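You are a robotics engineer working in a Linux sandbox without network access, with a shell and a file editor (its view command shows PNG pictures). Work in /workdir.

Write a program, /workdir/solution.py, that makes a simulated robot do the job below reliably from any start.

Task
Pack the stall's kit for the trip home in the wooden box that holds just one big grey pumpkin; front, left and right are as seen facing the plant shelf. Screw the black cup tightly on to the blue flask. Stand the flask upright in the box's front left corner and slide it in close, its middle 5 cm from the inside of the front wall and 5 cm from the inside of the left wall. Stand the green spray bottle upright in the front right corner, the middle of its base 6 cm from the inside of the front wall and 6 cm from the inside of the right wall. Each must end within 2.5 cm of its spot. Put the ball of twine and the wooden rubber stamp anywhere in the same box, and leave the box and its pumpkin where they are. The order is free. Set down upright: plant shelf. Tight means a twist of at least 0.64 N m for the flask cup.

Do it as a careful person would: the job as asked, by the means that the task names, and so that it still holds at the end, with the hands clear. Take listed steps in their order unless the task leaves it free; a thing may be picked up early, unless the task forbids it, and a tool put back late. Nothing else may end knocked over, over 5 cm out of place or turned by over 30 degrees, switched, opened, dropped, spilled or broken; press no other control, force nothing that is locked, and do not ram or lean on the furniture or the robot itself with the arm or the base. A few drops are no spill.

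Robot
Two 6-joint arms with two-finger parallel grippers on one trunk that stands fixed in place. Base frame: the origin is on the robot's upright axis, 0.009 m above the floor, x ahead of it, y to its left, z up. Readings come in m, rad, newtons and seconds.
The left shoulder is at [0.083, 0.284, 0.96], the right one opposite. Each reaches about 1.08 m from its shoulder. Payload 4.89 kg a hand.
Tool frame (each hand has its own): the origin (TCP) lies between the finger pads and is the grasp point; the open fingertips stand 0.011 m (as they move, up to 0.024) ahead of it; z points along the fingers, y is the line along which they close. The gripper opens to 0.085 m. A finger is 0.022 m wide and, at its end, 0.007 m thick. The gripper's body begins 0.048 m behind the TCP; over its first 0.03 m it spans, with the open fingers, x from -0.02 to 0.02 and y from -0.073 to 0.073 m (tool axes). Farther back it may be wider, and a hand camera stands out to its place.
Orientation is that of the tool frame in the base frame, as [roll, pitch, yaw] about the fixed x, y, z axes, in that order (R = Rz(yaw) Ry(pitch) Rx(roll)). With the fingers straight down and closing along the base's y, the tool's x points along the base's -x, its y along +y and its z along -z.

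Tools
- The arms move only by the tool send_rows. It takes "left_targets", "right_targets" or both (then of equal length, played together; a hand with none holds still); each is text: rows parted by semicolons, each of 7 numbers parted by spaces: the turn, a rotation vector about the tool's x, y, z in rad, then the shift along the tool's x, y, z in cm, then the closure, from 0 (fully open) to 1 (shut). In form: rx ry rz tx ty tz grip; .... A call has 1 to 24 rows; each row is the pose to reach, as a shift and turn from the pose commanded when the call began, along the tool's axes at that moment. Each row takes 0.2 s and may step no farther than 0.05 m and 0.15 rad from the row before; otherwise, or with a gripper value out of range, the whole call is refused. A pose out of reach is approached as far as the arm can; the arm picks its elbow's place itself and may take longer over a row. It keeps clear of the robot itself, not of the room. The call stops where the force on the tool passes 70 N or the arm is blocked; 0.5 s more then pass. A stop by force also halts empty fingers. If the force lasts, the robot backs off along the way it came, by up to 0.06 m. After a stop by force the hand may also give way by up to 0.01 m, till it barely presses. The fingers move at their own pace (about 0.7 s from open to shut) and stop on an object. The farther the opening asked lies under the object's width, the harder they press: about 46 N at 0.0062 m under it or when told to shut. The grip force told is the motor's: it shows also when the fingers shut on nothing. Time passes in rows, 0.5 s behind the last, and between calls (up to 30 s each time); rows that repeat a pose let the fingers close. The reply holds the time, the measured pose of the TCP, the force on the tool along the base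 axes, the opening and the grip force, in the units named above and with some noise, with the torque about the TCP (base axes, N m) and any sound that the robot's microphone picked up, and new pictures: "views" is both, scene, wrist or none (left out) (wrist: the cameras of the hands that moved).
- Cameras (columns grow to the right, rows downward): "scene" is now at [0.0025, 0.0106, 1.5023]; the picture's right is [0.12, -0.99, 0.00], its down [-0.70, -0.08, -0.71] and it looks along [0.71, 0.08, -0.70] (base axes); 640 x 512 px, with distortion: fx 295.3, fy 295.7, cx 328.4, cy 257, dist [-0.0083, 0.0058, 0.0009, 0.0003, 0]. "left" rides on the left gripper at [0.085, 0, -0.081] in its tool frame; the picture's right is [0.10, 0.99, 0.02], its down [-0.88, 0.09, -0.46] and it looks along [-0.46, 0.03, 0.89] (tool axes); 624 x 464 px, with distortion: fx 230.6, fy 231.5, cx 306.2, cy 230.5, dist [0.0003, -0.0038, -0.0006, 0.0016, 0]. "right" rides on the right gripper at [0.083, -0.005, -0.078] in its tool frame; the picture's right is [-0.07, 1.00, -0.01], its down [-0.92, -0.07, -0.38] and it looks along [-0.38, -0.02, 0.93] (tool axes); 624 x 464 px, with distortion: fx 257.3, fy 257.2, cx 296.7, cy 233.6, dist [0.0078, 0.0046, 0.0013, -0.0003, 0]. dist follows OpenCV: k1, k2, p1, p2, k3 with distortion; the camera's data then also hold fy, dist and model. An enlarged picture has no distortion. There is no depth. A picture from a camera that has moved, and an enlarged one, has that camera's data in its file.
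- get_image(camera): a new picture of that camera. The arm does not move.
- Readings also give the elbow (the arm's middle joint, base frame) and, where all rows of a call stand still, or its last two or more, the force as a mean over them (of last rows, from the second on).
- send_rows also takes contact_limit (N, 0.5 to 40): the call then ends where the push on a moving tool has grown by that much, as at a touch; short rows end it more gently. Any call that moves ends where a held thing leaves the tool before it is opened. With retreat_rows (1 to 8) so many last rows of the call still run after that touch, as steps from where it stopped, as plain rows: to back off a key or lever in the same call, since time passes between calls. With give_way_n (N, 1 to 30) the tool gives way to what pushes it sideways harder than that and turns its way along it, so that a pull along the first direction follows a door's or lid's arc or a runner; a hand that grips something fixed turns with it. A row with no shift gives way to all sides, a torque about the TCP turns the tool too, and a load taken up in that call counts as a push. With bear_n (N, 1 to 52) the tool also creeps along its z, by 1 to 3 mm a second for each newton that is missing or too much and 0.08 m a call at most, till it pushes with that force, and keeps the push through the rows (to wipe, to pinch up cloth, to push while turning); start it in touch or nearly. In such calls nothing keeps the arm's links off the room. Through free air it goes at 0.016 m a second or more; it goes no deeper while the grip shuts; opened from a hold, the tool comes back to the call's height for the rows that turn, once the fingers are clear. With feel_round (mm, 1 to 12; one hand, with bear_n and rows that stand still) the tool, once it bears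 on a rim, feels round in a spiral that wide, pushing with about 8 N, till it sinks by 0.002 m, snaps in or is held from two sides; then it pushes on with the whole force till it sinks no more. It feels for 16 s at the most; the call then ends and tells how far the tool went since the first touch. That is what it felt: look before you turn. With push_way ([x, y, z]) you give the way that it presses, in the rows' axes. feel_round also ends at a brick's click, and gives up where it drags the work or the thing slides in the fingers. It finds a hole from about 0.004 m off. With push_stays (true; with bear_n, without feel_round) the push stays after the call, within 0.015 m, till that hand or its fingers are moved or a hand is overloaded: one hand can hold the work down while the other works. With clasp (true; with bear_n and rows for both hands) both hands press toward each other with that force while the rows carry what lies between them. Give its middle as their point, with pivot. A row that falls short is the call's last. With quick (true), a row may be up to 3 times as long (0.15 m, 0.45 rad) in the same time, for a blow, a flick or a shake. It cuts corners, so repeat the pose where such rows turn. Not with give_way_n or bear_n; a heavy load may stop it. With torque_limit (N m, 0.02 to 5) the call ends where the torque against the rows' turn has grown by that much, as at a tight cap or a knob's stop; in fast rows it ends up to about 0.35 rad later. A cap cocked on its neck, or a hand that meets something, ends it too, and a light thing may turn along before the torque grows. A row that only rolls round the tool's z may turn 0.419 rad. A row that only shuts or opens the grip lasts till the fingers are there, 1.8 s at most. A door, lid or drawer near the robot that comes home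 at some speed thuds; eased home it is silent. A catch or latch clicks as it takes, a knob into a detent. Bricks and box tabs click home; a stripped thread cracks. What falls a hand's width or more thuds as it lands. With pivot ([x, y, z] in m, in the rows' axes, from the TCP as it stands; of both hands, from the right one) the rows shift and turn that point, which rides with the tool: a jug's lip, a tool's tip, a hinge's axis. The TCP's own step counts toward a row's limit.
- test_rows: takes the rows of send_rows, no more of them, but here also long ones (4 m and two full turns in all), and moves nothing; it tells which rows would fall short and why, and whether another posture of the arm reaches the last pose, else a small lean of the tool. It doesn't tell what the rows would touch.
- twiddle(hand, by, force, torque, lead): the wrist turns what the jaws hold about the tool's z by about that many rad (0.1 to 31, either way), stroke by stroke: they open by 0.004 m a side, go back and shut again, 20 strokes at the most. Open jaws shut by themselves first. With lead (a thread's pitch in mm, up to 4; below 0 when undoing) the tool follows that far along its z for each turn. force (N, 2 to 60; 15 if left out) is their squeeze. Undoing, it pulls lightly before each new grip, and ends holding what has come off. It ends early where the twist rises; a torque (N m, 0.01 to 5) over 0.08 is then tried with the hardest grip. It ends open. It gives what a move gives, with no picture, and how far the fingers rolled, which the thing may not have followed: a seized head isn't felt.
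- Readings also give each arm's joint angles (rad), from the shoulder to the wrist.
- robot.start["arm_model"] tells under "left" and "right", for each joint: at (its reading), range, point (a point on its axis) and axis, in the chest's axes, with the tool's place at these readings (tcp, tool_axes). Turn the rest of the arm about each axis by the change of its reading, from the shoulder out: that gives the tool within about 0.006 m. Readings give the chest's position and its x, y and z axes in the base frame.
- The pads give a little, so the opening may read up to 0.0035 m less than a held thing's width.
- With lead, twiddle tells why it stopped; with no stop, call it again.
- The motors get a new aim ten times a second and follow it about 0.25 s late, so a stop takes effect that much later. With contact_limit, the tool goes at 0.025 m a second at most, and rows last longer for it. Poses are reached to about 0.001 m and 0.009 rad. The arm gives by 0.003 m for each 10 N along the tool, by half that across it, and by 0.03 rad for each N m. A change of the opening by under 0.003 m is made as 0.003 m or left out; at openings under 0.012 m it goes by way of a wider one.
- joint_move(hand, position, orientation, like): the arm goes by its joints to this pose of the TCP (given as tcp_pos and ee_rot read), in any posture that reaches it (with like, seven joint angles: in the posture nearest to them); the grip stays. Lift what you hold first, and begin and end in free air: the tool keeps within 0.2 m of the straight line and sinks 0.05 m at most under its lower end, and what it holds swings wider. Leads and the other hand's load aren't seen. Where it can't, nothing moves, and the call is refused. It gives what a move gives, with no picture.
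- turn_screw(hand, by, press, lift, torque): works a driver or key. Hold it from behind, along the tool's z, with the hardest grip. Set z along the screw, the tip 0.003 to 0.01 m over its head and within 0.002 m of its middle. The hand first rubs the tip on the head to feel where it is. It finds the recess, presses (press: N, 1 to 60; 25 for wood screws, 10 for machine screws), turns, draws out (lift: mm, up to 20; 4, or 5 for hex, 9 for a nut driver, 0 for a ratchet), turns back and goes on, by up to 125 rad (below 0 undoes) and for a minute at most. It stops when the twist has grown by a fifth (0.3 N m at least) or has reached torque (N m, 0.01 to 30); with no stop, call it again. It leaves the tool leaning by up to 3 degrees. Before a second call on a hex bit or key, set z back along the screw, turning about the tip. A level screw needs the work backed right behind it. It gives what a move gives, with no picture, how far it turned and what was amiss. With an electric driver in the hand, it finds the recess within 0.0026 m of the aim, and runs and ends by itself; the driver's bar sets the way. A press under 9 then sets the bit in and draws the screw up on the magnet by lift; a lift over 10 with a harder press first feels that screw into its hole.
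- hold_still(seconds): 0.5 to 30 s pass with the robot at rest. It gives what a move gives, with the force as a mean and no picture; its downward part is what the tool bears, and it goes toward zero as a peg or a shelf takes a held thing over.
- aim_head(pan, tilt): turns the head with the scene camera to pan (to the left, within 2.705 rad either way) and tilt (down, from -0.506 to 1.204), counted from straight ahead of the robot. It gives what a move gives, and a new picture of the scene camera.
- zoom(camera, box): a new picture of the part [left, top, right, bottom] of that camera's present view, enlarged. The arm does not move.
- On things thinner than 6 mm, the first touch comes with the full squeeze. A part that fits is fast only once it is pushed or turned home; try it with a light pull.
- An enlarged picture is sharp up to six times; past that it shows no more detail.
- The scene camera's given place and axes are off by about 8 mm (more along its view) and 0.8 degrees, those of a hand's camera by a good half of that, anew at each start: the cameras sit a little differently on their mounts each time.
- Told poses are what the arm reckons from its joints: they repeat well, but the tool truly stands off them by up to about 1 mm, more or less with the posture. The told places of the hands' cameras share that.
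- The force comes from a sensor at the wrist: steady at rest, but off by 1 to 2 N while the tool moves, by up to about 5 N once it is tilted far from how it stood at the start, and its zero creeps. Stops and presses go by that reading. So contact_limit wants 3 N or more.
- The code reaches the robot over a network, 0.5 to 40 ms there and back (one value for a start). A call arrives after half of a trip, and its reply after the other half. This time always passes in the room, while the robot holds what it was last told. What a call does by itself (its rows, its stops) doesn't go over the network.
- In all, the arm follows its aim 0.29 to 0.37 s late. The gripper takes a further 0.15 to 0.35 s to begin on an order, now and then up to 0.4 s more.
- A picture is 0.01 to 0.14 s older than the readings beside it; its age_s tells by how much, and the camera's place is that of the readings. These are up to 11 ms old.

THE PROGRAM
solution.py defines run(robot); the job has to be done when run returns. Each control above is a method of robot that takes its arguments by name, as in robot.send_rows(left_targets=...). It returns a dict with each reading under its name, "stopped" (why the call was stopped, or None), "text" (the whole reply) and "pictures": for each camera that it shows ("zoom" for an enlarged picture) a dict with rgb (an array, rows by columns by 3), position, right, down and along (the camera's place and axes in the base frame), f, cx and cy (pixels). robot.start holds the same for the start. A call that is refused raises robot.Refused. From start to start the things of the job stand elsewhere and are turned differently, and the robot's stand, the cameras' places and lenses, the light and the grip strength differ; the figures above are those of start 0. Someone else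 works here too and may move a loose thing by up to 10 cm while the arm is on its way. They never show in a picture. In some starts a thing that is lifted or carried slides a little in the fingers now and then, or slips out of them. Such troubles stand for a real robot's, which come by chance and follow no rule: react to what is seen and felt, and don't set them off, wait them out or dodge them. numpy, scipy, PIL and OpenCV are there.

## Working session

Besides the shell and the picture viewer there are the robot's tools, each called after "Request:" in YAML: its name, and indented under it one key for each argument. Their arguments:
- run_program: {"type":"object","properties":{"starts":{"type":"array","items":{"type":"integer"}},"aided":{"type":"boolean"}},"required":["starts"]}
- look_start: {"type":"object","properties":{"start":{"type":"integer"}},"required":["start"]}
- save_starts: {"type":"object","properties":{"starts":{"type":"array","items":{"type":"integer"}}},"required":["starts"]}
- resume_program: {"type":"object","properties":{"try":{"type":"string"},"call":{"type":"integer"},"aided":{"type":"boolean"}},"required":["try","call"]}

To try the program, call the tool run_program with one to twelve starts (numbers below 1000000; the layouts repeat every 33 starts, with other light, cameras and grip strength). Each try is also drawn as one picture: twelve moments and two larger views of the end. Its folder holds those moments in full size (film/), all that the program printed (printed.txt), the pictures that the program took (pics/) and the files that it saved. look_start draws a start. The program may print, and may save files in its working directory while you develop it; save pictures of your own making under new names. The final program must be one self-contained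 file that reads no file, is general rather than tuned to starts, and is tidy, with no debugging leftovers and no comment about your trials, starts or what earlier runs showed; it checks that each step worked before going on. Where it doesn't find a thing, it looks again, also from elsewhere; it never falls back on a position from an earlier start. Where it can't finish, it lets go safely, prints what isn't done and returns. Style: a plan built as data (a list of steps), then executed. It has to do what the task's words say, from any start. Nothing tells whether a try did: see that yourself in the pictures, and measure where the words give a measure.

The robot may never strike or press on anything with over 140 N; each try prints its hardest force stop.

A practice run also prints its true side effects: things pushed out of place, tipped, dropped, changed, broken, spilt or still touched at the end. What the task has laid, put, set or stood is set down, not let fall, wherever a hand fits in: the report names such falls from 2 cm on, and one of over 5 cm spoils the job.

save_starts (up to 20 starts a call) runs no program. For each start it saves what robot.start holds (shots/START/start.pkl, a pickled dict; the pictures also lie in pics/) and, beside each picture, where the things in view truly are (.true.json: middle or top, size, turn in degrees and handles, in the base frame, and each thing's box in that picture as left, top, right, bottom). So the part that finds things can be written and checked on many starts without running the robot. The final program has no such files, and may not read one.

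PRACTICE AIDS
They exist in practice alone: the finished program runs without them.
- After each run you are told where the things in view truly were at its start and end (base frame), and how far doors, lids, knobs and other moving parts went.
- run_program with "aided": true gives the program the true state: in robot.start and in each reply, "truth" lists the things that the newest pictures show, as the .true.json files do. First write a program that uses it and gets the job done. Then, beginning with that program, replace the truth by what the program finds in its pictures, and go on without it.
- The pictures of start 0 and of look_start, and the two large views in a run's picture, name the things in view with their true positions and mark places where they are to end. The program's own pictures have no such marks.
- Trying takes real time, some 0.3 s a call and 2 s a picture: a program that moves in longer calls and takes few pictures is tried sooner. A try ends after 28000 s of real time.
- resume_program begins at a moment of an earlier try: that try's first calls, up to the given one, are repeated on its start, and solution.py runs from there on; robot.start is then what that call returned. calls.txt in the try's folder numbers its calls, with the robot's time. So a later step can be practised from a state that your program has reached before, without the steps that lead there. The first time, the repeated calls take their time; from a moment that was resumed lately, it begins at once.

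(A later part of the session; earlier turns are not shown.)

```bash
cd /workdir/dev; cat src/40_room.py src/50_find.py src/60_arm.py
```

```text
# ---------------------------------------------------------------- the room

CELL = 0.005
MAP_ORIGIN = np.array([0.15, -0.95])
MAP_SHAPE = (260, 400)
BOX_LENGTH, BOX_WIDTH, BOX_DEPTH = 0.483, 0.311, 0.125
BOX_END_WALL, BOX_SIDE_WALL = 0.016, 0.01


def cells(xy):
    index = np.clip(np.rint((xy[..., :2] - MAP_ORIGIN) / CELL).astype(int), 0, np.array(MAP_SHAPE) - 1)
    return index[..., 0], index[..., 1]


CELL_PLACES = MAP_ORIGIN + CELL * np.stack(np.indices(MAP_SHAPE), -1)


def top_heights(points):
    """The highest well-supported point over each map cell; -1 where there is none."""
    points = points[(points[:, 2] > 0.4) & (points[:, 2] < 1.3)]
    index = (*cells(points), ((points[:, 2] - 0.4) / (2 * CELL)).astype(int))
    filled = np.zeros((*MAP_SHAPE, 91), np.float32)
    filled[index] = 1
    points = points[ndimage.uniform_filter(filled, (5, 5, 3))[index] * 75 > 6.5]
    tops = np.full(MAP_SHAPE, -1.0, np.float32)
    np.maximum.at(tops, cells(points), points[:, 2])
    tops[[0, -1]] = tops[:, [0, -1]] = -1.0
    return tops


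def flat_levels(points):
    """Heights at which many points lie, the most common first."""
    counts, edges = np.histogram(points[:, 2], np.arange(0.45, 1.1, 0.002))
    counts = ndimage.gaussian_filter1d(counts.astype(float), 2)
    peaks = np.nonzero((counts == ndimage.maximum_filter1d(counts, 15)) & (counts > 0.1 * counts.max()))[0]
    return [float(np.median(points[np.abs(points[:, 2] - edges[k]) < 0.01, 2]))
            for k in peaks[np.argsort(-counts[peaks])]]


@dataclass(frozen=True)
class Box:
    """The box, by the middle of its front wall's inside foot; x runs to the back, y to the left."""
    origin: np.ndarray
    yaw: float
    width: float

    def local(self, xy):
        return (xy[..., :2] - self.origin[:2]) @ about_z(self.yaw)[:2, :2]

    def spot(self, back, left):
        return self.origin + about_z(self.yaw) @ [back, left, 0.0]

    def inset(self, xy):
        """How far a place lies inside the nearest wall."""
        back, left = np.moveaxis(self.local(xy), -1, 0)
        return np.minimum(np.minimum(back, BOX_LENGTH - back), self.width / 2 - np.abs(left))

    def holds(self, thing):
        return self.inset(thing.middle) > 0.01


def find_box(points):
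    """The box whose floor is bare but for one big thing: a rim round a mostly flat, low bottom."""
    tops = top_heights(points)[::2, ::2]
    offsets = 2 * CELL * (np.stack(np.indices((111, 111)), -1) - 55)
    best, best_score = None, 1.0
    for level in flat_levels(points)[:3]:
        bottom = (np.abs(tops - level) < 0.015).astype(np.float32)
        rim = (np.abs(cv2.dilate(tops, np.ones((2, 2))) - level - BOX_DEPTH) < 0.03).astype(np.float32)
        for yaw in np.radians(np.arange(-30, 31, 2)):
            inset = Box(np.zeros(3), yaw, BOX_WIDTH).inset(offsets)
            score = sum(cv2.filter2D(image, -1, mask / mask.sum(), borderType=cv2.BORDER_CONSTANT)
                        for image, mask in ((bottom, inset > 0.01), (rim, np.abs(inset + 0.005) < 0.006)))
            i, j = np.unravel_index(score.argmax(), score.shape)
            if score[i, j] > best_score:
                best, best_score = Box(np.append(CELL_PLACES[2 * i, 2 * j], level), yaw, BOX_WIDTH), score[i, j]
    return best and fit_walls(best, points)


def fit_walls(box, points):
    """Fits the box's front and side walls to the points on their faces."""
    inset, height = box.inset(points), points[:, 2] - box.origin[2]
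    floor = np.median(points[(inset > 0.03) & (np.abs(height) < 0.015), 2])
    walls = points[(inset < 0.02) & (inset > -0.03) & (height > 0.02) & (height < BOX_DEPTH + 0.01)]
    walls = walls[box.local(walls)[:, 0] < 0.7 * BOX_LENGTH]
    walls = walls[np.unique(np.rint(walls / 0.003), axis=0, return_index=True)[1]]
    on_rim = walls[:, 2] - floor > BOX_DEPTH - 0.008

    def misses(values):
        back, left = Box(np.array([*values[:2], floor]), *values[2:]).local(walls).T
        front = np.abs(back + BOX_END_WALL / 2) - np.where(on_rim, 0.0, BOX_END_WALL / 2)
        side = np.abs(left) - values[3] / 2 - np.where(on_rim, BOX_SIDE_WALL / 2, 0.0)
        return np.where(np.abs(front) < np.abs(side), front, side)

    values = least_squares(misses, [*box.origin[:2], box.yaw, box.width], loss="soft_l1", f_scale=0.004).x
    return Box(np.array([*values[:2], floor]), *values[2:])


class Room:
    """What is known of the work place: table, box, a map of heights, and where the things are."""

    def __init__(self, table, box):
        self.table, self.box = table, box
        self.heights = np.full(MAP_SHAPE, -1.0, np.float32)
        self.on_table = np.zeros(MAP_SHAPE, bool)
        self.wares = np.zeros(MAP_SHAPE, bool)
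        self.things = {}

    def absorb(self, points):
        """Raises the map to what was seen, and lowers it where bare ground has come into view."""
        tops = top_heights(points[points[:, 2] < self.table + 0.38])
        bare = np.abs(tops - self.ground(CELL_PLACES)) < 0.012
        self.heights = np.where(bare, tops, np.maximum(self.heights, tops))
        for thing in self.things.values():
            self.note(thing)
        level = cv2.morphologyEx((np.abs(self.heights - self.table) < 0.012).astype(np.uint8),
                                 cv2.MORPH_CLOSE, np.ones((3, 3)))
        patches, count = ndimage.label(cv2.morphologyEx(level, cv2.MORPH_OPEN, np.ones((7, 7))))
        if count:
            largest = patches == np.bincount(patches.ravel())[1:].argmax() + 1
            outline = cv2.boxPoints(cv2.minAreaRect(cv2.findNonZero(largest.astype(np.uint8))))
            top = cv2.fillConvexPoly(np.zeros(MAP_SHAPE, np.uint8), outline.astype(np.int32), 1)
            self.on_table = cv2.dilate(top, np.ones((13, 13))) > 0

    def ground(self, xy):
        """The height of the table or of the box's floor at these places; NaN elsewhere."""
        inset = self.box.inset(xy)
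        return np.select([inset > 0.008, self.on_table[cells(xy)] & (inset < -0.04)],
                         [self.box.origin[2], self.table], np.nan)

    def footprint(self, thing, margin):
        """The map cells under the thing and within a margin round it."""
        corners = cv2.convexHull(np.column_stack(cells(thing.surface(0.01))[::-1]).astype(np.int32))
        outside = cv2.fillConvexPoly(np.ones(MAP_SHAPE, np.uint8), corners, 0)
        return cv2.distanceTransform(outside, cv2.DIST_L2, 5) * CELL <= margin

    def note(self, thing):
        """Keeps the thing's place; the map holds only what is not known as a thing."""
        self.things[thing.kind.name] = thing
        ground = self.ground(CELL_PLACES)
        under = self.footprint(thing, 0.016) & np.isfinite(ground)
        self.heights[under] = ground[under]

    def mark_wares(self):
        """Takes all that now stands about, and is not known as a thing, for the stall's wares."""
        self.wares = ndimage.binary_closing(self.heights > self.ground(CELL_PLACES) + 0.02, iterations=2)

    def obstacles(self, without=None):
        """Heights of all that stands about, but for the thing of that name; nowhere below the table."""
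        inset = self.box.inset(CELL_PLACES)
        floor = self.box.origin[2]
        heights = np.maximum(self.heights, np.where(inset > 0, floor, self.table))
        heights[(inset > 0) & (inset < 0.012)] = floor
        heights[(inset <= 0) & (inset > -BOX_END_WALL)] = floor + BOX_DEPTH
        for name, thing in self.things.items():
            if name != without:
                points = thing.surface(0.004)
                np.maximum.at(heights, cells(points), points[:, 2])
        return cv2.morphologyEx(heights, cv2.MORPH_CLOSE, np.ones((5, 5)))

    def from_edge(self, xy):
        """How far these places lie in from the table's edge; far, if they are in the box."""
        inset = ndimage.distance_transform_edt(self.on_table) * CELL - 0.03
        return np.where(self.box.inset(xy) > 0, 1.0, inset[cells(xy)])

    def table_spots(self, radius):
        """Places on the table, well in from its edges, that were seen to be bare that far round."""
        bare = ndimage.uniform_filter(1.0 * (np.abs(self.heights - self.table) < 0.007), int(2 * radius / CELL))
        good = (self.from_edge(CELL_PLACES) > radius + 0.025) & (bare > 0.6)
        places = CELL_PLACES[::5, ::5][good[::5, ::5]]
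        return np.column_stack([places, np.full(len(places), self.table)])

    def search_places(self):
        """Places to look at so as to see the whole box and the table."""
        grid = CELL_PLACES[25::44, ::44][self.on_table[25::44, ::44]]
        return [self.box.spot(0.1, 0.0), self.box.spot(0.3, 0.0), *(np.append(xy, self.table) for xy in grid)]


# ---------------------------------------------------------------- finding the things

def outline(thing, view):
    """For each coloured part: its colour, points on its open outline and their normals in the picture."""
    parts, hulls = thing.kind.parts, []
    for part in parts:
        points = thing.place(part.points())
        pixels = np.clip(view.project(points)[0], -3000, 3000).astype(np.float32)
        order = cv2.convexHull(pixels, returnPoints=False).ravel()
        hulls.append((points[order], pixels[order]))
    for index, (part, (points, pixels)) in enumerate(zip(parts, hulls)):
        if part.colour is None:
            continue
        covers = [hulls[k][1] for k, other in enumerate(parts)
                  if k > index or (k < index and other.colour == part.colour)]
        loop = np.vstack([points, points[:1]])
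        run = np.append(0, np.cumsum(np.linalg.norm(np.diff(loop, axis=0), axis=1)))
        marks = np.arange(0, run[-1], 0.004)
        samples = np.column_stack([np.interp(marks, run, loop[:, k]) for k in range(3)])
        along = (np.roll(pixels, -1, 0) - pixels)[np.searchsorted(run, marks, "right") - 1]
        free = np.array([all(cv2.pointPolygonTest(cover, tuple(pixel), True) < -1 for cover in covers)
                         for pixel in view.project(samples)[0]], bool)
        free &= view.sample(view.clear, samples)[1]
        if free.sum() > 5:
            yield part.colour, samples[free], unit(along[free, ::-1] * [1, -1])


def nearest_edges(view, match, points, normals, reach):
    """Where the colour ends, looking along each normal, and how sharply it does so."""
    pixels, depth = view.project(points)
    span = int(np.clip(reach * view.K[0, 0] / np.median(depth), 3, 40))
    steps = np.arange(-span - 2, span + 2.1, 0.5)
    grid = (pixels[:, None] + steps[:, None] * normals[:, None]).astype(np.float32)
    inside, colour = (cv2.remap(image, grid, None, cv2.INTER_LINEAR, borderMode=cv2.BORDER_REPLICATE)
                      for image in (match, view.rgb))
    drop = np.clip(inside[:, :-8] - inside[:, 8:], 0, 0.6)
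    change = np.linalg.norm(colour[:, 2:-6].astype(float) - colour[:, 6:-2], axis=2)
    best = (drop * change).argmax(1)
    return pixels + steps[4:-4][best, None] * normals, drop[np.arange(len(best)), best]


def fit_outline(thing, views, white, free="xy", reach=0.016):
    """Moves the thing till its outline lies on the colours' edges. Also gives the share that fits.

    free names what may change: x, y, z, the turn about the upright (t) and the slope of its length (s).
    """
    slots = ["xyzts".index(letter) for letter in free]
    colours = {part.colour for part in thing.kind.parts} - {None}
    matches = [{colour: likeness(colour, view.rgb, white) for colour in colours} for view in views]

    def moved(values):
        change = np.zeros(5)
        change[slots] = values
        turn = Rotation.from_rotvec(20 * about_z(thing.yaw) @ [0.0, change[4], change[3]])
        return replace(thing, foot=thing.foot + change[:3], axes=turn.as_matrix() @ thing.axes)

    def misses(values):
        trial = moved(values)
        parts = [0.05 * values]
        for view, local, normals, edges in found:
            pixels, depth = view.project(trial.place(local))
            parts.append(np.sum((pixels - edges) * normals, 1) * depth / view.K[0, 0])
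        return np.concatenate(parts)

    for search in (reach, reach, reach / 2, 0.004, 0.003):
        found, total = [], 0
        for view, match in zip(views, matches):
            for colour, points, normals in outline(thing, view):
                edges, drop = nearest_edges(view, match[colour], points, normals, search)
                local = (points - thing.foot) @ thing.axes / thing.scale
                found.append((view, local[drop > 0.2], normals[drop > 0.2], edges[drop > 0.2]))
                total += len(points)
        if sum(len(entry[1]) for entry in found) < 12 * len(views):
            return thing, 0.0
        result = least_squares(misses, np.zeros(len(slots)), loss="cauchy", f_scale=search / 4, x_scale=0.01)
        thing = moved(result.x)
    return thing, np.sum(np.abs(result.fun[len(slots):]) < 0.0022) / total


def heaps(points, spread, apart=0.02):
    """Places over which the points heap up, the densest first."""
    covered = np.zeros(MAP_SHAPE, np.float32)
    covered[cells(points)] = 1
    density = cv2.GaussianBlur(covered, (0, 0), spread / CELL)
    peaks = (density == ndimage.maximum_filter(density, 2 * round(apart / CELL) + 1)) & (density > 0.12)
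    return CELL_PLACES[peaks][np.argsort(-density[peaks])]


def long_way(offsets):
    """The direction, as an angle, in which the offsets spread the most."""
    x, y = np.linalg.eigh(offsets[:, :2].T @ offsets[:, :2])[1][:, 1]
    return np.arctan2(y, x)


class Finder:
    """Finds things in one look. Its points have their height over the ground in place of z."""

    def __init__(self, room, look, white):
        self.room, self.views, self.white = room, look.views, white
        points = look.points - UP * room.ground(look.points)[:, None]
        keep = np.nonzero((points[:, 2] > -0.02) & (points[:, 2] < 0.3))[0]
        voxels = np.rint(points[keep] / 0.002).astype(np.int64) @ [1, 1 << 12, 1 << 24]
        keep = keep[np.unique(voxels, return_index=True)[1]]
        self.points, self.colours = points[keep], look.colours[keep]

    def coloured(self, colour, low, high):
        layer = (self.points[:, 2] > low) & (self.points[:, 2] < high)
        if not layer.any():
            return self.points[layer]
        return self.points[layer][likeness(colour, self.colours[layer], self.white) > 0.5]

    def standing(self, kind, xy, yaw=0.0, scale=1.0):
        return Thing(kind, np.append(xy[:2], self.room.ground(xy)), about_z(yaw), scale)

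    def fit(self, guess, free="xy"):
        views = self.views if len(self.views) <= 3 else self.views[::3]
        views = sorted(views, key=lambda view: distances(view.position, guess.foot))[:4]
        return fit_outline(guess, views, self.white, free)

    def guesses(self, kind, colour, low, high):
        """The thing where it was, and stood wherever its colour reaches from low toward high."""
        last = self.room.things.get(kind.name)
< truncated lines 303-350 >
...s, xy) < 0.028) & (self.points[:, 2] > 0.03)]
        return top / (255 * self.white) if len(top) else np.zeros((1, 3))

    def cups(self):
        """Black things of the cup's outline; dark green ones don't count."""
        for cup, share in (*map(self.fit, self.guesses(CUP, "black", 0.025, 0.08)), *self.fallen(CUP, "black")):
            red, green, _ = np.median(self.top_colours(cup.middle), axis=0) + 0.02
            trace("candidate", cup, share / 0.4, "g/r", green / red)
            yield cup, share / (0.4 if cup.upright else 0.46) * ramp(green / red, 1.24, 1.08)

    def flasks(self):
        for guess in self.guesses(FLASK, "blue", 0.1, 0.24):
            for kind in (FLASK, SHUT_FLASK):
                flask, share = self.fit(replace(guess, kind=kind))
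                yield flask, share / 0.35
        for kind in (FLASK, SHUT_FLASK):
            for flask, share in self.fallen(kind, "blue"):
                yield flask, share / 0.45

    def bottles(self):
        for guess in self.guesses(SPRAY, "green", 0.04, 0.17):
            head = self.points[(distances(self.points, guess.foot) < 0.07)
                               & (np.abs(self.points[:, 2] - 0.215) < 0.018)]
            yaw = long_way(head - head.mean(0)) if len(head) > 150 else guess.yaw
            for nozzle in (yaw, yaw + np.pi):
                bottle, share = self.fit(replace(guess, axes=about_z(nozzle)), "xyt")
                yield bottle, share / 0.42
        for bottle, share in self.fallen(SPRAY, "green"):
            yield bottle, share / 0.45

    def blur(self, xy):
        """How far the points may be off at this place."""
        return max(0.004, 0.02 * min(np.linalg.norm(view.position - [*xy, self.room.table]) for view in self.views))

    def cover(self, points, radius):
        """The share of a disc of that radius over which there are points."""
        return min(1.0, len(set(zip(*cells(points)))) * CELL ** 2 / (np.pi * radius ** 2))

    def drabness(self, xy):
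        """1 where what stands at this place is of one dull colour, 0 where it is bright or striped."""
        low, high = np.percentile(np.ptp(self.top_colours(xy), axis=1), [15, 88])
        return ramp(2 * high - low, 0.55, 0.33)

    def balls(self):
        """Drab domes of the twine's size that rest on the ground."""
        tan, raised = self.coloured("tan", 0.025, 0.09), self.points[self.points[:, 2] > 0.025]
        seeds = [(xy, tan) for xy in heaps(tan[tan[:, 2] > 0.045], 0.014)[:12]]
        if TWINE.name in self.room.things:
            seeds.append((self.room.things[TWINE.name].foot[:2], raised[raised[:, 2] < 0.09]))
        for xy, points in seeds:
            near = points[distances(points, xy) < 0.045]
            if len(near) < 100:
                continue

            def misses(ball, points=near):
                return np.linalg.norm((points - ball[:3]) / [1, 1, 0.96], axis=1) - ball[3]

            ball = least_squares(lambda b: np.append(misses(b), [3 * (b[2] - 0.96 * b[3])] * 8),
                                 [*xy, 0.034, 0.036], loss="soft_l1", f_scale=0.0015, x_scale=0.01).x
            fitting = near[np.abs(misses(ball)) < self.blur(xy)]
            around = np.sum((distances(raised, ball) < ball[3] + 0.01) & (raised[:, 2] < 0.11))
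            if 0.029 < ball[3] < 0.0425 and abs(ball[2] - 0.96 * ball[3]) < 0.009:
                roundness = self.cover(fitting, ball[3]) * len(fitting) / max(around, len(near))
                yield self.standing(TWINE, ball, scale=ball[3] / 0.036), roundness * self.drabness(ball) / 0.42

    def stamps(self):
        """Small tan knobs as high as the stamp's, with nothing but a low block close round them."""
        tan = self.coloured("tan", 0.045, 0.095)
        for xy in heaps(tan, 0.008)[:25]:
            near = tan[distances(tan, xy) < 0.022]
            if len(near) < 40 or not 0.066 < np.percentile(near[:, 2], 92) < 0.09:
                continue
            knob = least_squares(lambda k: np.linalg.norm(near - k, axis=1) - 0.0155, [*xy, 0.062],
                                 loss="soft_l1", f_scale=0.002, x_scale=0.01,
                                 bounds=([*(xy - 0.012), 0.057], [*(xy + 0.012), 0.067])).x
            away, height = distances(self.points, knob), self.points[:, 2]
            stray = np.sum((away > 0.018 + self.blur(xy) / 2) & (away < 0.042) & (height > 0.032) & (height < 0.1))
            block = self.points[(away < 0.036) & (np.abs(height - 0.017) < 0.007)]
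            yield (self.standing(STAMP, knob, long_way(block - knob)),
                   self.cover(near, 0.0155) * self.cover(block, 0.01) * (len(near) / (len(near) + stray)) ** 2 / 0.6)
        yield from self.fallen_stamps()

    def fallen_stamps(self):
        """Low tan heaps that have the shape of the stamp on its side and stand free."""
        raised = self.points[self.points[:, 2] > 0.012]
        bare = np.zeros(MAP_SHAPE, bool)
        bare[cells(self.points[self.points[:, 2] < 0.008])] = True
        for xy in heaps(self.coloured("tan", 0.018, 0.04), 0.016)[:12]:
            near = raised[(distances(raised, xy) < 0.055) & (raised[:, 2] < 0.1)]
            if len(near) < 100 or not 0.02 < np.median(near[:, 2]) < 0.038 or self.blur(xy) > 0.0098:
                continue
            for stamp in self.lying(STAMP, "tan", near)[:1]:
                wide, tight = (self.room.footprint(stamp, margin) for margin in (0.022, 0.008))
                around = raised[wide[cells(raised)]]
                fitting = cKDTree(stamp.resting_at(0.0).surface(0.003)).query(around)[0] < 0.7 * self.blur(xy)
                free = ramp(bare[wide & ~tight].mean(), 0.35, 0.7)
                yield stamp, self.cover(around[fitting], 0.027) * (fitting.sum() / (len(around) + 1)) ** 2 * free / 0.5

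    def find(self, name):
        """The thing of that name, or None. A score of 1 passes; nearness to its last place adds to it."""
        search = {CUP.name: self.cups, FLASK.name: self.flasks, SPRAY.name: self.bottles,
                  TWINE.name: self.balls, STAMP.name: self.stamps}[name]
        last = self.room.things.get(name)
        best, best_score = None, 1.0
        for thing, score in search():
            trace("candidate", thing, score)
            if last is not None:
                score *= np.interp(distances(thing.middle, last.middle), (0.015, 0.05, 0.3), (1.4, 1.1, 0.9))
                score *= 0.7 if self.room.wares[cells(thing.middle)] else 1.0
                score *= self.room.box.holds(thing) or not self.room.box.holds(last)
            if score > best_score and np.isfinite(thing.foot[2]):
                best, best_score = thing, score
        return best


def slide_between(before, thing, after, expected):
    """How far a held thing hangs lower than expected, by its look when it was gripped and now."""
    points = thing.surface(0.004)
    near = np.linalg.norm(points - thing.grip_point, axis=1) < 0.07
    colours, seen = before.sample(before.rgb, points[near])
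    slides = np.arange(-0.004, 0.05, 0.002)
    now = after.sample(after.rgb, expected.surface(0.004)[near][seen] - slides[:, None, None] * UP)[0]
    change = np.log((now + 12.0) / (colours[seen] + 12.0))
    return slides[np.abs(change - np.median(change, axis=1, keepdims=True)).mean((1, 2)).argmin()]


# ---------------------------------------------------------------- the arms
# A stance is six numbers: the TCP's place, the hand's heading, its lean toward that heading and its bank about it.

JAW, FINGERTIP = 0.085, 0.023
UPPER_ARM, FOREARM, WRIST_OFFSET, WRIST_LINK, HAND_LENGTH = 0.425, 0.392, 0.134, 0.1, 0.242
ROWS_PER_CALL = 24


def stance_at(place, heading, lean, bank=0.0):
    return np.stack(np.broadcast_arrays(*np.moveaxis(place, -1, 0), heading, lean, bank), -1)


def hand_axes(stance):
    heading, lean, bank = np.moveaxis(stance[..., 3:, None], -2, 0)
    ahead = np.concatenate([np.cos(heading), np.sin(heading), np.zeros_like(heading)], -1)
    y = np.cos(bank) * np.cross(UP, ahead) + np.sin(bank) * UP
    z = np.sin(lean) * ahead - np.cos(lean) * np.cross(ahead, y)
    return np.stack([np.cross(y, z), y, z], -1)


def shifted(stance, offset):
    return stance_at(stance[..., :3] + offset, *np.moveaxis(stance[..., 3:], -1, 0))


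def backed(stance, distance):
    return shifted(stance, -distance * hand_axes(stance)[..., 2])


def hand_balls(opening):
    """Balls (x, y, z, radius) in the tool frame that cover the gripper, its camera and the last joint."""
    balls = [(0.085, 0, -0.08, 0.03), (0.06, 0, -0.115, 0.026), (0, 0, -0.075, 0.027),
             (0, 0, -0.11, 0.042), (0, 0, -0.15, 0.042), (0, 0, -0.19, 0.044),
             (0, 0, -HAND_LENGTH, 0.052), (0, 0, -0.275, 0.045)]
    for side in (-1, 1):
        balls += [(0, side * (opening / 2 + 0.002), 0.002, 0.011),
                  (0, side * (opening / 2 + 0.006), -0.016, 0.014),
                  (0, side * (opening / 2 + 0.011), -0.04, 0.02),
                  (0, side * 0.048, -0.065, 0.025), (0, side * 0.03, -0.095, 0.028)]
    return np.array(balls)


class Arm:
    """One arm with its gripper and camera. Both arms share one record of the latest readings."""

    def __init__(self, robot, side, readings):
        self.robot, self.side, self.readings = robot, side, readings
        self.sign = 1 if side == "left" else -1
        self.base = np.add(readings["chest position"], readings["arm_model"][side]["point"][0])
        self.rest = np.array([0.42, 0.62 * self.sign, 1.2, 0.5 * self.sign, 0.0, 0.0])
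        self.closure = 0.0
        self.mount = np.zeros(6)
        self.white = np.ones(3)

    def read(self, name):
        return np.array(self.readings[f"{self.side}_{name}"], float)

    @property
    def opening(self):
        return float(self.read("gripper_width"))

    @property
    def axes(self):
        return Rotation.from_euler("xyz", self.read("ee_rot")).as_matrix()

    @property
    def stance(self):
        place, (x, y, z) = self.read("tcp_pos"), self.axes.T
        swing = self.swing(place - HAND_LENGTH * z)
        heading = swing + (np.arctan2(-y[0], y[1]) - swing + np.pi) % (2 * np.pi) - np.pi
        ahead = about_z(heading)[:, 0]
        return stance_at(place, heading, np.arctan2(z @ ahead, -x @ ahead), np.arcsin(y[2]))

    def swing(self, wrist):
        """The direction of the arm's plane when the wrist is there."""
        x, y = np.moveaxis(wrist - self.base, -1, 0)[:2]
        return np.arctan2(y, x) + self.sign * np.arcsin(WRIST_OFFSET / np.maximum(np.hypot(x, y), 0.14))

    def body(self, stance, opening):
        """Centres and radii of balls that cover hand and forearm, and the slack to the arm's limits."""
        axes, balls = hand_axes(stance), hand_balls(opening)
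        wrist = stance[..., :3] - HAND_LENGTH * axes[..., 2]
        swing = self.swing(wrist)
        across = np.stack([-np.sin(swing), np.cos(swing), np.zeros_like(swing)], -1)
        link = np.cross(axes[..., 2], across)
        inner = wrist - WRIST_LINK * unit(link)
        outer = inner + self.sign * WRIST_OFFSET * across
        span, toward = np.linalg.norm(outer - self.base, axis=-1), unit(outer - self.base)
        out = ((span ** 2 + UPPER_ARM ** 2 - FOREARM ** 2) / (2 * span))[..., None]
        rise = np.sqrt(np.maximum(UPPER_ARM ** 2 - out ** 2, 0))
        elbow = self.base + out * toward + rise * np.cross(toward, across)
        joints = [((wrist + inner) / 2, 0.045), (inner, 0.054), (1.35 * inner - 0.35 * wrist, 0.045),
                  ((inner + outer) / 2, 0.045), (outer, 0.064)]
        joints += [(outer + share * (elbow - outer), 0.052) for share in (0.17, 0.34, 0.5, 0.67, 0.84)]
        joints += [(elbow, 0.085)]
        centres = np.concatenate([stance[..., None, :3] + balls[:, :3] @ np.swapaxes(axes, -1, -2),
                                  np.stack([centre for centre, _ in joints], -2)], -2)
        slack = np.min([0.805 - span, span - 0.22, distances(wrist, np.zeros(2)) - 0.26,
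                        0.2 * (2.85 - np.abs(stance[..., 3] - swing)),
                        0.2 * (np.linalg.norm(link, axis=-1) - 0.5)], axis=0)
        return centres, np.append(balls[:, 3], [radius for _, radius in joints]), slack

    def call(self, control, **arguments):
        try:
            reply = getattr(self.robot, control)(**arguments)
        except self.robot.Refused as refusal:
            raise Mishap(f"the {self.side} arm refused: {refusal}") from refusal
        self.readings.update(reply)
        return reply

    def send(self, rows, **options):
        """Sends rows of turn and shift. Tells whether a limit of force or torque ended them."""
        text = "; ".join(" ".join(f"{value:.5f}" for value in (*row, self.closure)) for row in rows)
        stopped = self.call("send_rows", **{f"{self.side}_targets": text}, **options)["stopped"]
        if stopped and "asked" not in stopped:
            raise Mishap(stopped)
        return bool(stopped)

    def follow(self, *stances, step=0.042, settle=0, **options):
        """Moves through the stances, by step in each row. Tells whether a touch ended the move."""
        path = [self.stance]
        for stance in stances:
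            change = stance - path[-1]
            length = max(np.linalg.norm(change[:3]), 0.34 * np.linalg.norm(change[3:]))
            path += list(np.linspace(path[-1], stance, int(length / step) + 2)[1:])
        path = np.array(path[1:] + path[-1:] * settle)
        for rows in np.array_split(path, -(-len(path) // ROWS_PER_CALL)):
            turns = Rotation.from_matrix(self.axes.T @ hand_axes(rows)).as_rotvec()
            shifts = 100 * (rows[:, :3] - self.read("tcp_pos")) @ self.axes
            if self.send(np.hstack([turns, shifts]), **options):
                return True
            miss = self.stance - rows[-1]
            if np.linalg.norm(miss[:3]) > 0.015 or np.linalg.norm(miss[3:]) > 0.08:
                raise Mishap(f"the {self.side} arm fell short")
        return False

    def grip(self, opening, **options):
        self.closure = 1 - opening / JAW
        self.send(np.zeros((2, 6)), **options)

    def holds(self, thing):
        if thing.kind.soft:
            return self.read("grip_force") > 2
        return abs(self.opening - thing.grip_width) < 0.012

    def picture(self):
        """The view that came with the last call."""
        return View(self.readings["pictures"][self.side], self.mount, self.read("tcp_pos"), self.axes,
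                    self.opening)

    def view(self, *stances, **options):
        """Moves through the stances, comes to rest and takes a picture."""
        self.follow(*stances, settle=4, views="wrist", **options)
        return self.picture()

    def triangle(self, stance, span):
        """Three pictures from round the stance, span apart."""
        x, y, _ = hand_axes(stance).T
        upward = -x if stance[4] > 0.1 else x
        return [self.view(shifted(stance, span * offset)) for offset in (-y / 2, y / 2, 0.87 * upward)]
```

```bash
cd /workdir/dev; cat wrap.py t_right.py fake.py summ.py sub.py
```

```text
# ================================================================ DEV WRAPPER (not part of the final program)
import pickle as _pk, time as _tm, traceback as _tb
np.set_printoptions(precision=3, suppress=True, linewidth=200)
_NM = {'flask': 'vacuum flask', 'cup': 'flask cup', 'spray bottle': 'plant mister', 'ball of twine': 'twine ball', 'rubber stamp': 'rubber stamp'}
class _D: T = {}; states = {}; n = 0; log = []; f = None; robot = None; time = 0; aided = False; last = {}; packer = None
def _truth(d):
    for t in d.get('truth') or []:
        _D.aided = True
        k = t['name'] + ('_top' if 'top' in t else '')
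        if k in _NM.values() and k in _D.T and np.linalg.norm(np.subtract(t['centre'], _D.T[k]['centre'])) > .004:
            _w(f"   TRUE {k} {_D.T[k]['centre']} -> {t['centre']} tilt {t['tilt']} yaw {t['yaw']}")
        _D.T[k] = t
def _w(s):
    if _D.f: _D.f.write(s + '\n'); _D.f.flush()
def _fmt(a):
    if isinstance(a, Thing):
        s = f"<{a.kind.name}{'+cup' if a.kind is SHUT_FLASK else ''}{'' if a.upright else ' LYING'} {a.foot} s{a.scale:.2f}"
        t = _D.T.get(_NM[a.kind.name])
        if t:
            c = np.array(t['centre'][:2]); y = np.radians(t['yaw'])
            if a.kind is SPRAY and a.upright: c = c + .0075 * np.array([np.cos(y), np.sin(y)]); s += f" dyaw {(np.degrees(a.yaw - y) + 90) % 180 - 90:.0f}"
            s += f" err {np.round(1e3 * (a.middle[:2] - c), 1)}"
        return s + '>'
    if isinstance(a, Transfer): return f"{a.arm.side} {a.thing.kind.name} pick {a.pick} put {a.put} cost {a.cost:.1f}"
    if isinstance(a, Room):
        s = f"table {a.table:.4f} box {a.box.origin} {np.degrees(a.box.yaw):.1f} {a.box.width:.3f} {list(a.things)}"
        bt = _D.T.get('left wooden box_top')
        if bt:
            y = np.radians(bt['yaw'] + 90); s += f" boxerr {np.round(1e3 * (a.box.origin - bt['top'] - about_z(y) @ [-.24, 0, 0]), 1)} {np.degrees(a.box.yaw - y):.1f}"
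        return s
    if isinstance(a, (float, np.floating)): return f"{a:.3f}"
    if isinstance(a, str) and '\n' in a: return ' | '.join(l for l in a.split('\n') if not l.startswith(('chest', 'head', 'time', 'right_')) and 'joint' not in l and 'elbow' not in l)
    return str(a)
def trace(*a):
    if a[0] == 'candidate' and a[2] < .6: return
    _w(f"{'    ' if a[0] == 'candidate' else f'[{_D.n} {_D.time:.0f}s] '}" + ' '.join(_fmt(x) for x in a))
    if a[0] in ('step', 'mark', 'look', 'transfer') and _D.packer and _D.packer.room and getattr(_D.robot, 'replay', 0) is not True:
        p = _D.packer
        st = dict(table=p.room.table, heights=p.room.heights.astype(np.float16), on_table=p.room.on_table, wares=p.room.wares, box=vars(p.room.box),
                  things=[([k for k, v in globals().items() if v is t.kind][0], t.foot, t.axes, t.scale) for t in p.room.things.values()],
                  arms=[(x.mount, x.white, x.closure) for x in p.arms])
        _D.states[_D.n] = st
    if a[0] in ('twiddle', 'twist', 'down') and _D.aided:
        _D.proxy.get_image(camera='scene')
        _w('   ' + ' '.join(f"{k}: {_D.T[k]['centre']} yaw {_D.T[k]['yaw']} tilt {_D.T[k]['tilt']};" for k in (('flask cup', 'vacuum flask') if a[0] != 'down' else [_NM[_D.packer.carrying.thing.kind.name]])))
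class _Proxy:
    def __init__(s, r): s._r = r; s.start = r.start; s.Refused = r.Refused
    def __getattr__(s, k):
        def f(**kw):
            d = getattr(s._r, k)(**kw); _D.n += 1; _D.time = d.get('time', _D.time); _truth(d)
            _D.log.append((k, kw, _strip(d)))
            x = [l for l in d['text'].split('\n') if 'heard' in l or 'reach' in l or 'short' in l]
            if x or (d.get('stopped') and 'asked' not in d['stopped']): _w(f"   !! [{_D.n}] {d.get('stopped')} {x}")
            return d
        return f
def _strip(d): return {**d, 'pictures': {c: {k: v for k, v in p.items() if k != 'rgb'} for c, p in (d.get('pictures') or {}).items()}}
_init = Packer.__init__
def _init2(self, robot): _init(self, robot); _D.packer = self
Packer.__init__ = _init2
def _restore(p, st):
    r = p.room = Room.__new__(Room); r.table = st['table']; r.heights = st['heights'].astype(np.float32); r.on_table = st['on_table']; r.box = Box(**st['box']); r.wares = st.get('wares', np.zeros(MAP_SHAPE, bool))
    r.things = {globals()[k].name: Thing(globals()[k], *v) for k, *v in st['things']}
    for x, v in zip(p.arms, st['arms']): x.mount, x.white, x.closure = v
_run = run
def run(robot):
    _D.f = open('dbg.txt', 'w'); _D.robot = robot; _truth(robot.start); _D.log.append(('start', {}, _strip(robot.start))); t0 = _tm.process_time()
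    _D.proxy = _Proxy(robot)
    try: globals().get('_experiment', _run)(_D.proxy)
    except Exception: _w(_tb.format_exc()); print('CRASH')
    finally:
        _w(f'END calls {_D.n} time {_D.time:.0f} cpu {_tm.process_time() - t0:.0f}')
        if getattr(robot, 'replay', 0) is not True: _pk.dump(_D.log, open('log.pkl', 'wb')); _pk.dump(_D.states, open('states.pkl', 'wb'))
from rl import *
# feasibility of tipping up things that lie about in the box
rng=np.random.default_rng(1)
for rn in('011_start7','011_start16'):
  r=Run(rn); n=[n for n,k,s in r.ev if k=='step' and 'spray' in s][0]
  for kind,side,keep in((SPRAY,-1,('flask','ball of twine','rubber stamp')),(SPRAY,-1,()),(SHUT_FLASK,1,())):
    p=r.packer(n); room=p.room; room.things={k:v for k,v in room.things.items() if k in keep}; pl=Planner(room,without=kind.name); H=room.obstacles(kind.name); o=[]; t0=time.time()
    while len(o)<16:
        a=rng.uniform(-np.pi,np.pi); ax=about_z(a)@Rotation.from_euler('zy',[rng.choice([-1,1])*np.pi/2,np.radians(95 if side<0 else 90)]).as_matrix()
        t=Thing(kind,room.box.spot(.06+rng.normal(0,.04),side*.095+rng.normal(0,.04)),ax).resting_at(room.box.origin[2]); S=t.surface(.01)
        if room.box.inset(S).min()<0 or (H[cells(S)]-S[:,2]).max()>.02: continue
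        sp=room.table_spots(.05); sp=sp[np.argsort(distances(sp,p.right.base))[:60:2]]; w=[(pl.righting(arm,t,sp,0).cost,arm.side[0]) for arm in p.arms]; c=min(w+[(999,'-')])
        o.append((round(np.degrees(a-room.box.yaw)),f'{100*room.box.inset(t.grip_point):.0f}:{c[1]}{c[0]:.0f}'))
    print(kind.name,len(keep),' '.join(f'{a}/{s}' for a,s in sorted(o)),f'{time.time()-t0:.0f}s')
# kinematic dry run: real survey data for the map, truth for the things; checks the planner only
import sys,pickle,time,os
sys.path.insert(0,'/workdir/dev')
from truth import *
import sol_all
from sol_all import *
from sol_all import _D,_NM
FT=Look.from_triangle
class Fake:
    replay=True
    class Refused(Exception): pass
    def __init__(s,st): s.start=st; s.d={k:v for k,v in st.items() if k!='pictures'}
    def send_rows(s,**kw):
        for h in('left','right'):
            if h+'_targets' in kw:
                rows=np.array([[float(v) for v in r.split()] for r in kw[h+'_targets'].split(';')]); assert len(rows)<=24
                a=np.vstack([np.zeros(7),rows]); assert np.linalg.norm(np.diff(a[:,3:6],axis=0),axis=1).max()<=5
                r=Rotation.from_rotvec(a[:,:3]); assert (r[:-1].inv()*r[1:]).magnitude().max()<=.15
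                R=Rotation.from_euler('xyz',s.d[h+'_ee_rot']); s.d[h+'_tcp_pos']=s.d[h+'_tcp_pos']+R.apply(rows[-1,3:6])/100; s.d[h+'_ee_rot']=(R*r[-1]).as_euler('xyz')
                s.d[h+'_gripper_width']=.085*(1-rows[-1,6]); s.d['time']+=.2*len(rows)+.5
        return {**s.d,'stopped':'asked' if 'torque_limit' in kw else None,'text':''}
    def twiddle(s,**kw): return {**s.d,'stopped':'asked','text':'','fingers rolled':6}
def survey(p,s):
    fn=f'/workdir/dev/cache{s}.pkl'
    if not os.path.exists(fn):
        M=pickle.load(open('/workdir/dev/mounts005.pkl','rb')); P={}
        for c in('left','right'):
            V=[View(l['pic'],M[s,c],*l['pose'],.085) for l in pickle.load(open(f'/workdir/runs/005_start{s}/log.pkl','rb')) if l['cam']==c]
            for v in V: v.facing=-UP
            P[c]=Look.joined([FT(V[k:k+3]) for k in range(0,len(V),3)]).points
        pickle.dump(P,open(fn,'wb'))
    P=pickle.load(open(fn,'rb')); T=truth(s); z=T['flask cup']['foot_top_z'][0]
    P['left'][:,2]+=z-flat_levels(P['left'])[0]
    b=find_box(P['right']); P['right'][:,2]+=z-.031-b.origin[2]; r=p.room=Room(z,find_box(P['right'])); r.absorb(P['left']); r.absorb(P['right'][~r.on_table[cells(P['right'])]])
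    for k in (FLASK,SPRAY,CUP,TWINE,STAMP):
        t=T[_NM[k.name]]; y=np.radians(t['yaw']); c=np.array([*t['centre'][:2],z])+(.0075*about_z(y)[:,0] if k is SPRAY else 0)
        r.note(Thing(k,c,about_z(y),t['size'][0]/.072 if k is TWINE else 1))
    p.right.follow(p.right.rest)
if __name__=='__main__':
    Arm.triangle=lambda s,st,span:None; Look.from_triangle=classmethod(lambda c,v:Look([],np.zeros((0,3),np.float32),np.zeros((0,3))))
    Finder.find=lambda s,n:s.room.things.get(n)
    Packer.check_hold=lambda *a:None; Packer.blocked=lambda *a:False; Arm.picture=lambda s:None; sol_all.slide_between=lambda *a:0.; Packer.recheck=lambda *a:np.zeros(3); Packer.set_down=lambda s,st,sl=None:(s.carrying.arm.follow(st if sl is None else shifted(st,(sl-s.carrying.carried(st).foot)*[1,1,0])),s.let_go()) and None
    for s in map(int,sys.argv[1:]):
        Packer.survey=lambda p:survey(p,s); os.makedirs(f'/tmp/fake{s}',exist_ok=True); os.chdir(f'/tmp/fake{s}'); _D.n=0
        sol_all.run(Fake(start(s))); print('==',s,' '.join((lambda w:f'{w[3][0]}:{w[w.index("pick")-1]}{w[-1]}' if 'transfer' in w else l[:80])(l.split()) for l in open('dbg.txt') if 'transfer' in l or 'mishap' in l or 'Error' in l)[:400])
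import pickle,sys,glob,re,numpy as np
np.set_printoptions(precision=1,suppress=True,linewidth=200)
NM={'flask':'vacuum flask','cup':'flask cup','spray bottle':'plant mister','ball of twine':'twine ball','rubber stamp':'rubber stamp'}
for f in sorted(glob.glob(f'/workdir/runs/{sys.argv[1]}*')):
    L=pickle.load(open(f+'/log.pkl','rb')); T={}; TT=[]
    for k,kw,d in L:
        for t in d.get('truth') or []: T[t['name']+('_top' if 'top' in t else '')]=t
        TT.append(dict(T))
    o='== '+f.split('/')[-1]
    if T:
        b=T['left wooden box_top']; a=np.radians(b['yaw']+90); R=np.array([[np.cos(a),-np.sin(a)],[np.sin(a),np.cos(a)]])
        loc=lambda c:(np.array(c[:2])-b['top'][:2])@R+[.24,0]
        m=T['plant mister']; y=np.radians(m['yaw'])
        o+=f" flask {1e3*(loc(T['vacuum flask']['centre'])-[.05,.105])} spray {1e3*(loc(np.array(m['centre'][:2])+.0075*np.array([np.cos(y),np.sin(y)]))-[.06,-.095])}"
    print(o); o='  '
    for l in open(f+'/dbg.txt'):
        m=re.match(r'\[(\d+) \d+s\] (\w+) (.*)',l)
        if not m:
            if l.startswith('   !!') or not l.startswith(('    cand','   TRUE','   flask','   vac','   twine','   rubber','   plant')): o+='\n   '+l.strip()[:200]
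            continue
        n,k,r=int(m[1]),m[2],m[3]
        if k=='transfer': name=re.match(r'\w+ (.*) pick',r)[1]; side=r.split()[0]; o+=f" |{n} {side[0]}:{name.split()[-1]} c{r.split()[-1]} l{np.degrees(float(re.search(r'(\S+) *\] put',r)[1])):.0f}"; n0=None
        elif k=='hold' and n0 is None: n0=n
        elif k=='down':
            o+=f" dz{1e3*float(r.replace('[',' ').split()[3]):.0f}"
            if T:
                rel=lambda n:np.array(TT[n][NM[name]]['centre'])[2]-L[n][2][side+'_tcp_pos'][2]
                s=[1e3*(rel(n0)-rel(j)) for j in range(n0+1,n+1)]
                if max(np.abs(s))>2.5: o+=f" slid{np.round(s).astype(int)}"
                if TT[n][NM[name]]['tilt']>2: o+=f" tilt{TT[n][NM[name]]['tilt']}"
        elif k=='mishap': o+=f"\n   MISHAP[{n}] {r[:110]}\n  "
        elif k=='twiddle': o+=' tw'+re.search(r'rolled: (\S+)',r)[1]
        elif k=='twist': o+=' twist'+(re.search(r'row (\d+)',r) or [0,'-'])[1]+' g'+re.search(r'grip_force: (\d+)',r)[1]
        elif k in('found','close') and r.strip()=='None': o+=f' NOT{k}[{n}]'
        elif k=='close' and T:
            e=np.array(re.search(r'err \[(.*)\]',r)[1].split(),float)
            if np.hypot(*e)>2.5: o+=f' err{e}'
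        elif k in('hang','note'): o+=' '+r.strip()
    print(o)
def sub(f,*pairs):
    f='/workdir/dev/'+f if '.' in f else __import__('glob').glob(f'/workdir/dev/src/{f}*')[0]
    s=open(f).read()
    for a,b in zip(pairs[::2],pairs[1::2]):
        assert s.count(a)==1,(f,a,s.count(a)); s=s.replace(a,b)
    open(f,'w').write(s)
def cut(f,a,b,new):
    f=__import__('glob').glob(f'/workdir/dev/src/{f}*')[0]; s=open(f).read(); i=s.index(a); j=s.index(b,i); open(f,'w').write(s[:i]+new+s[j:])
```

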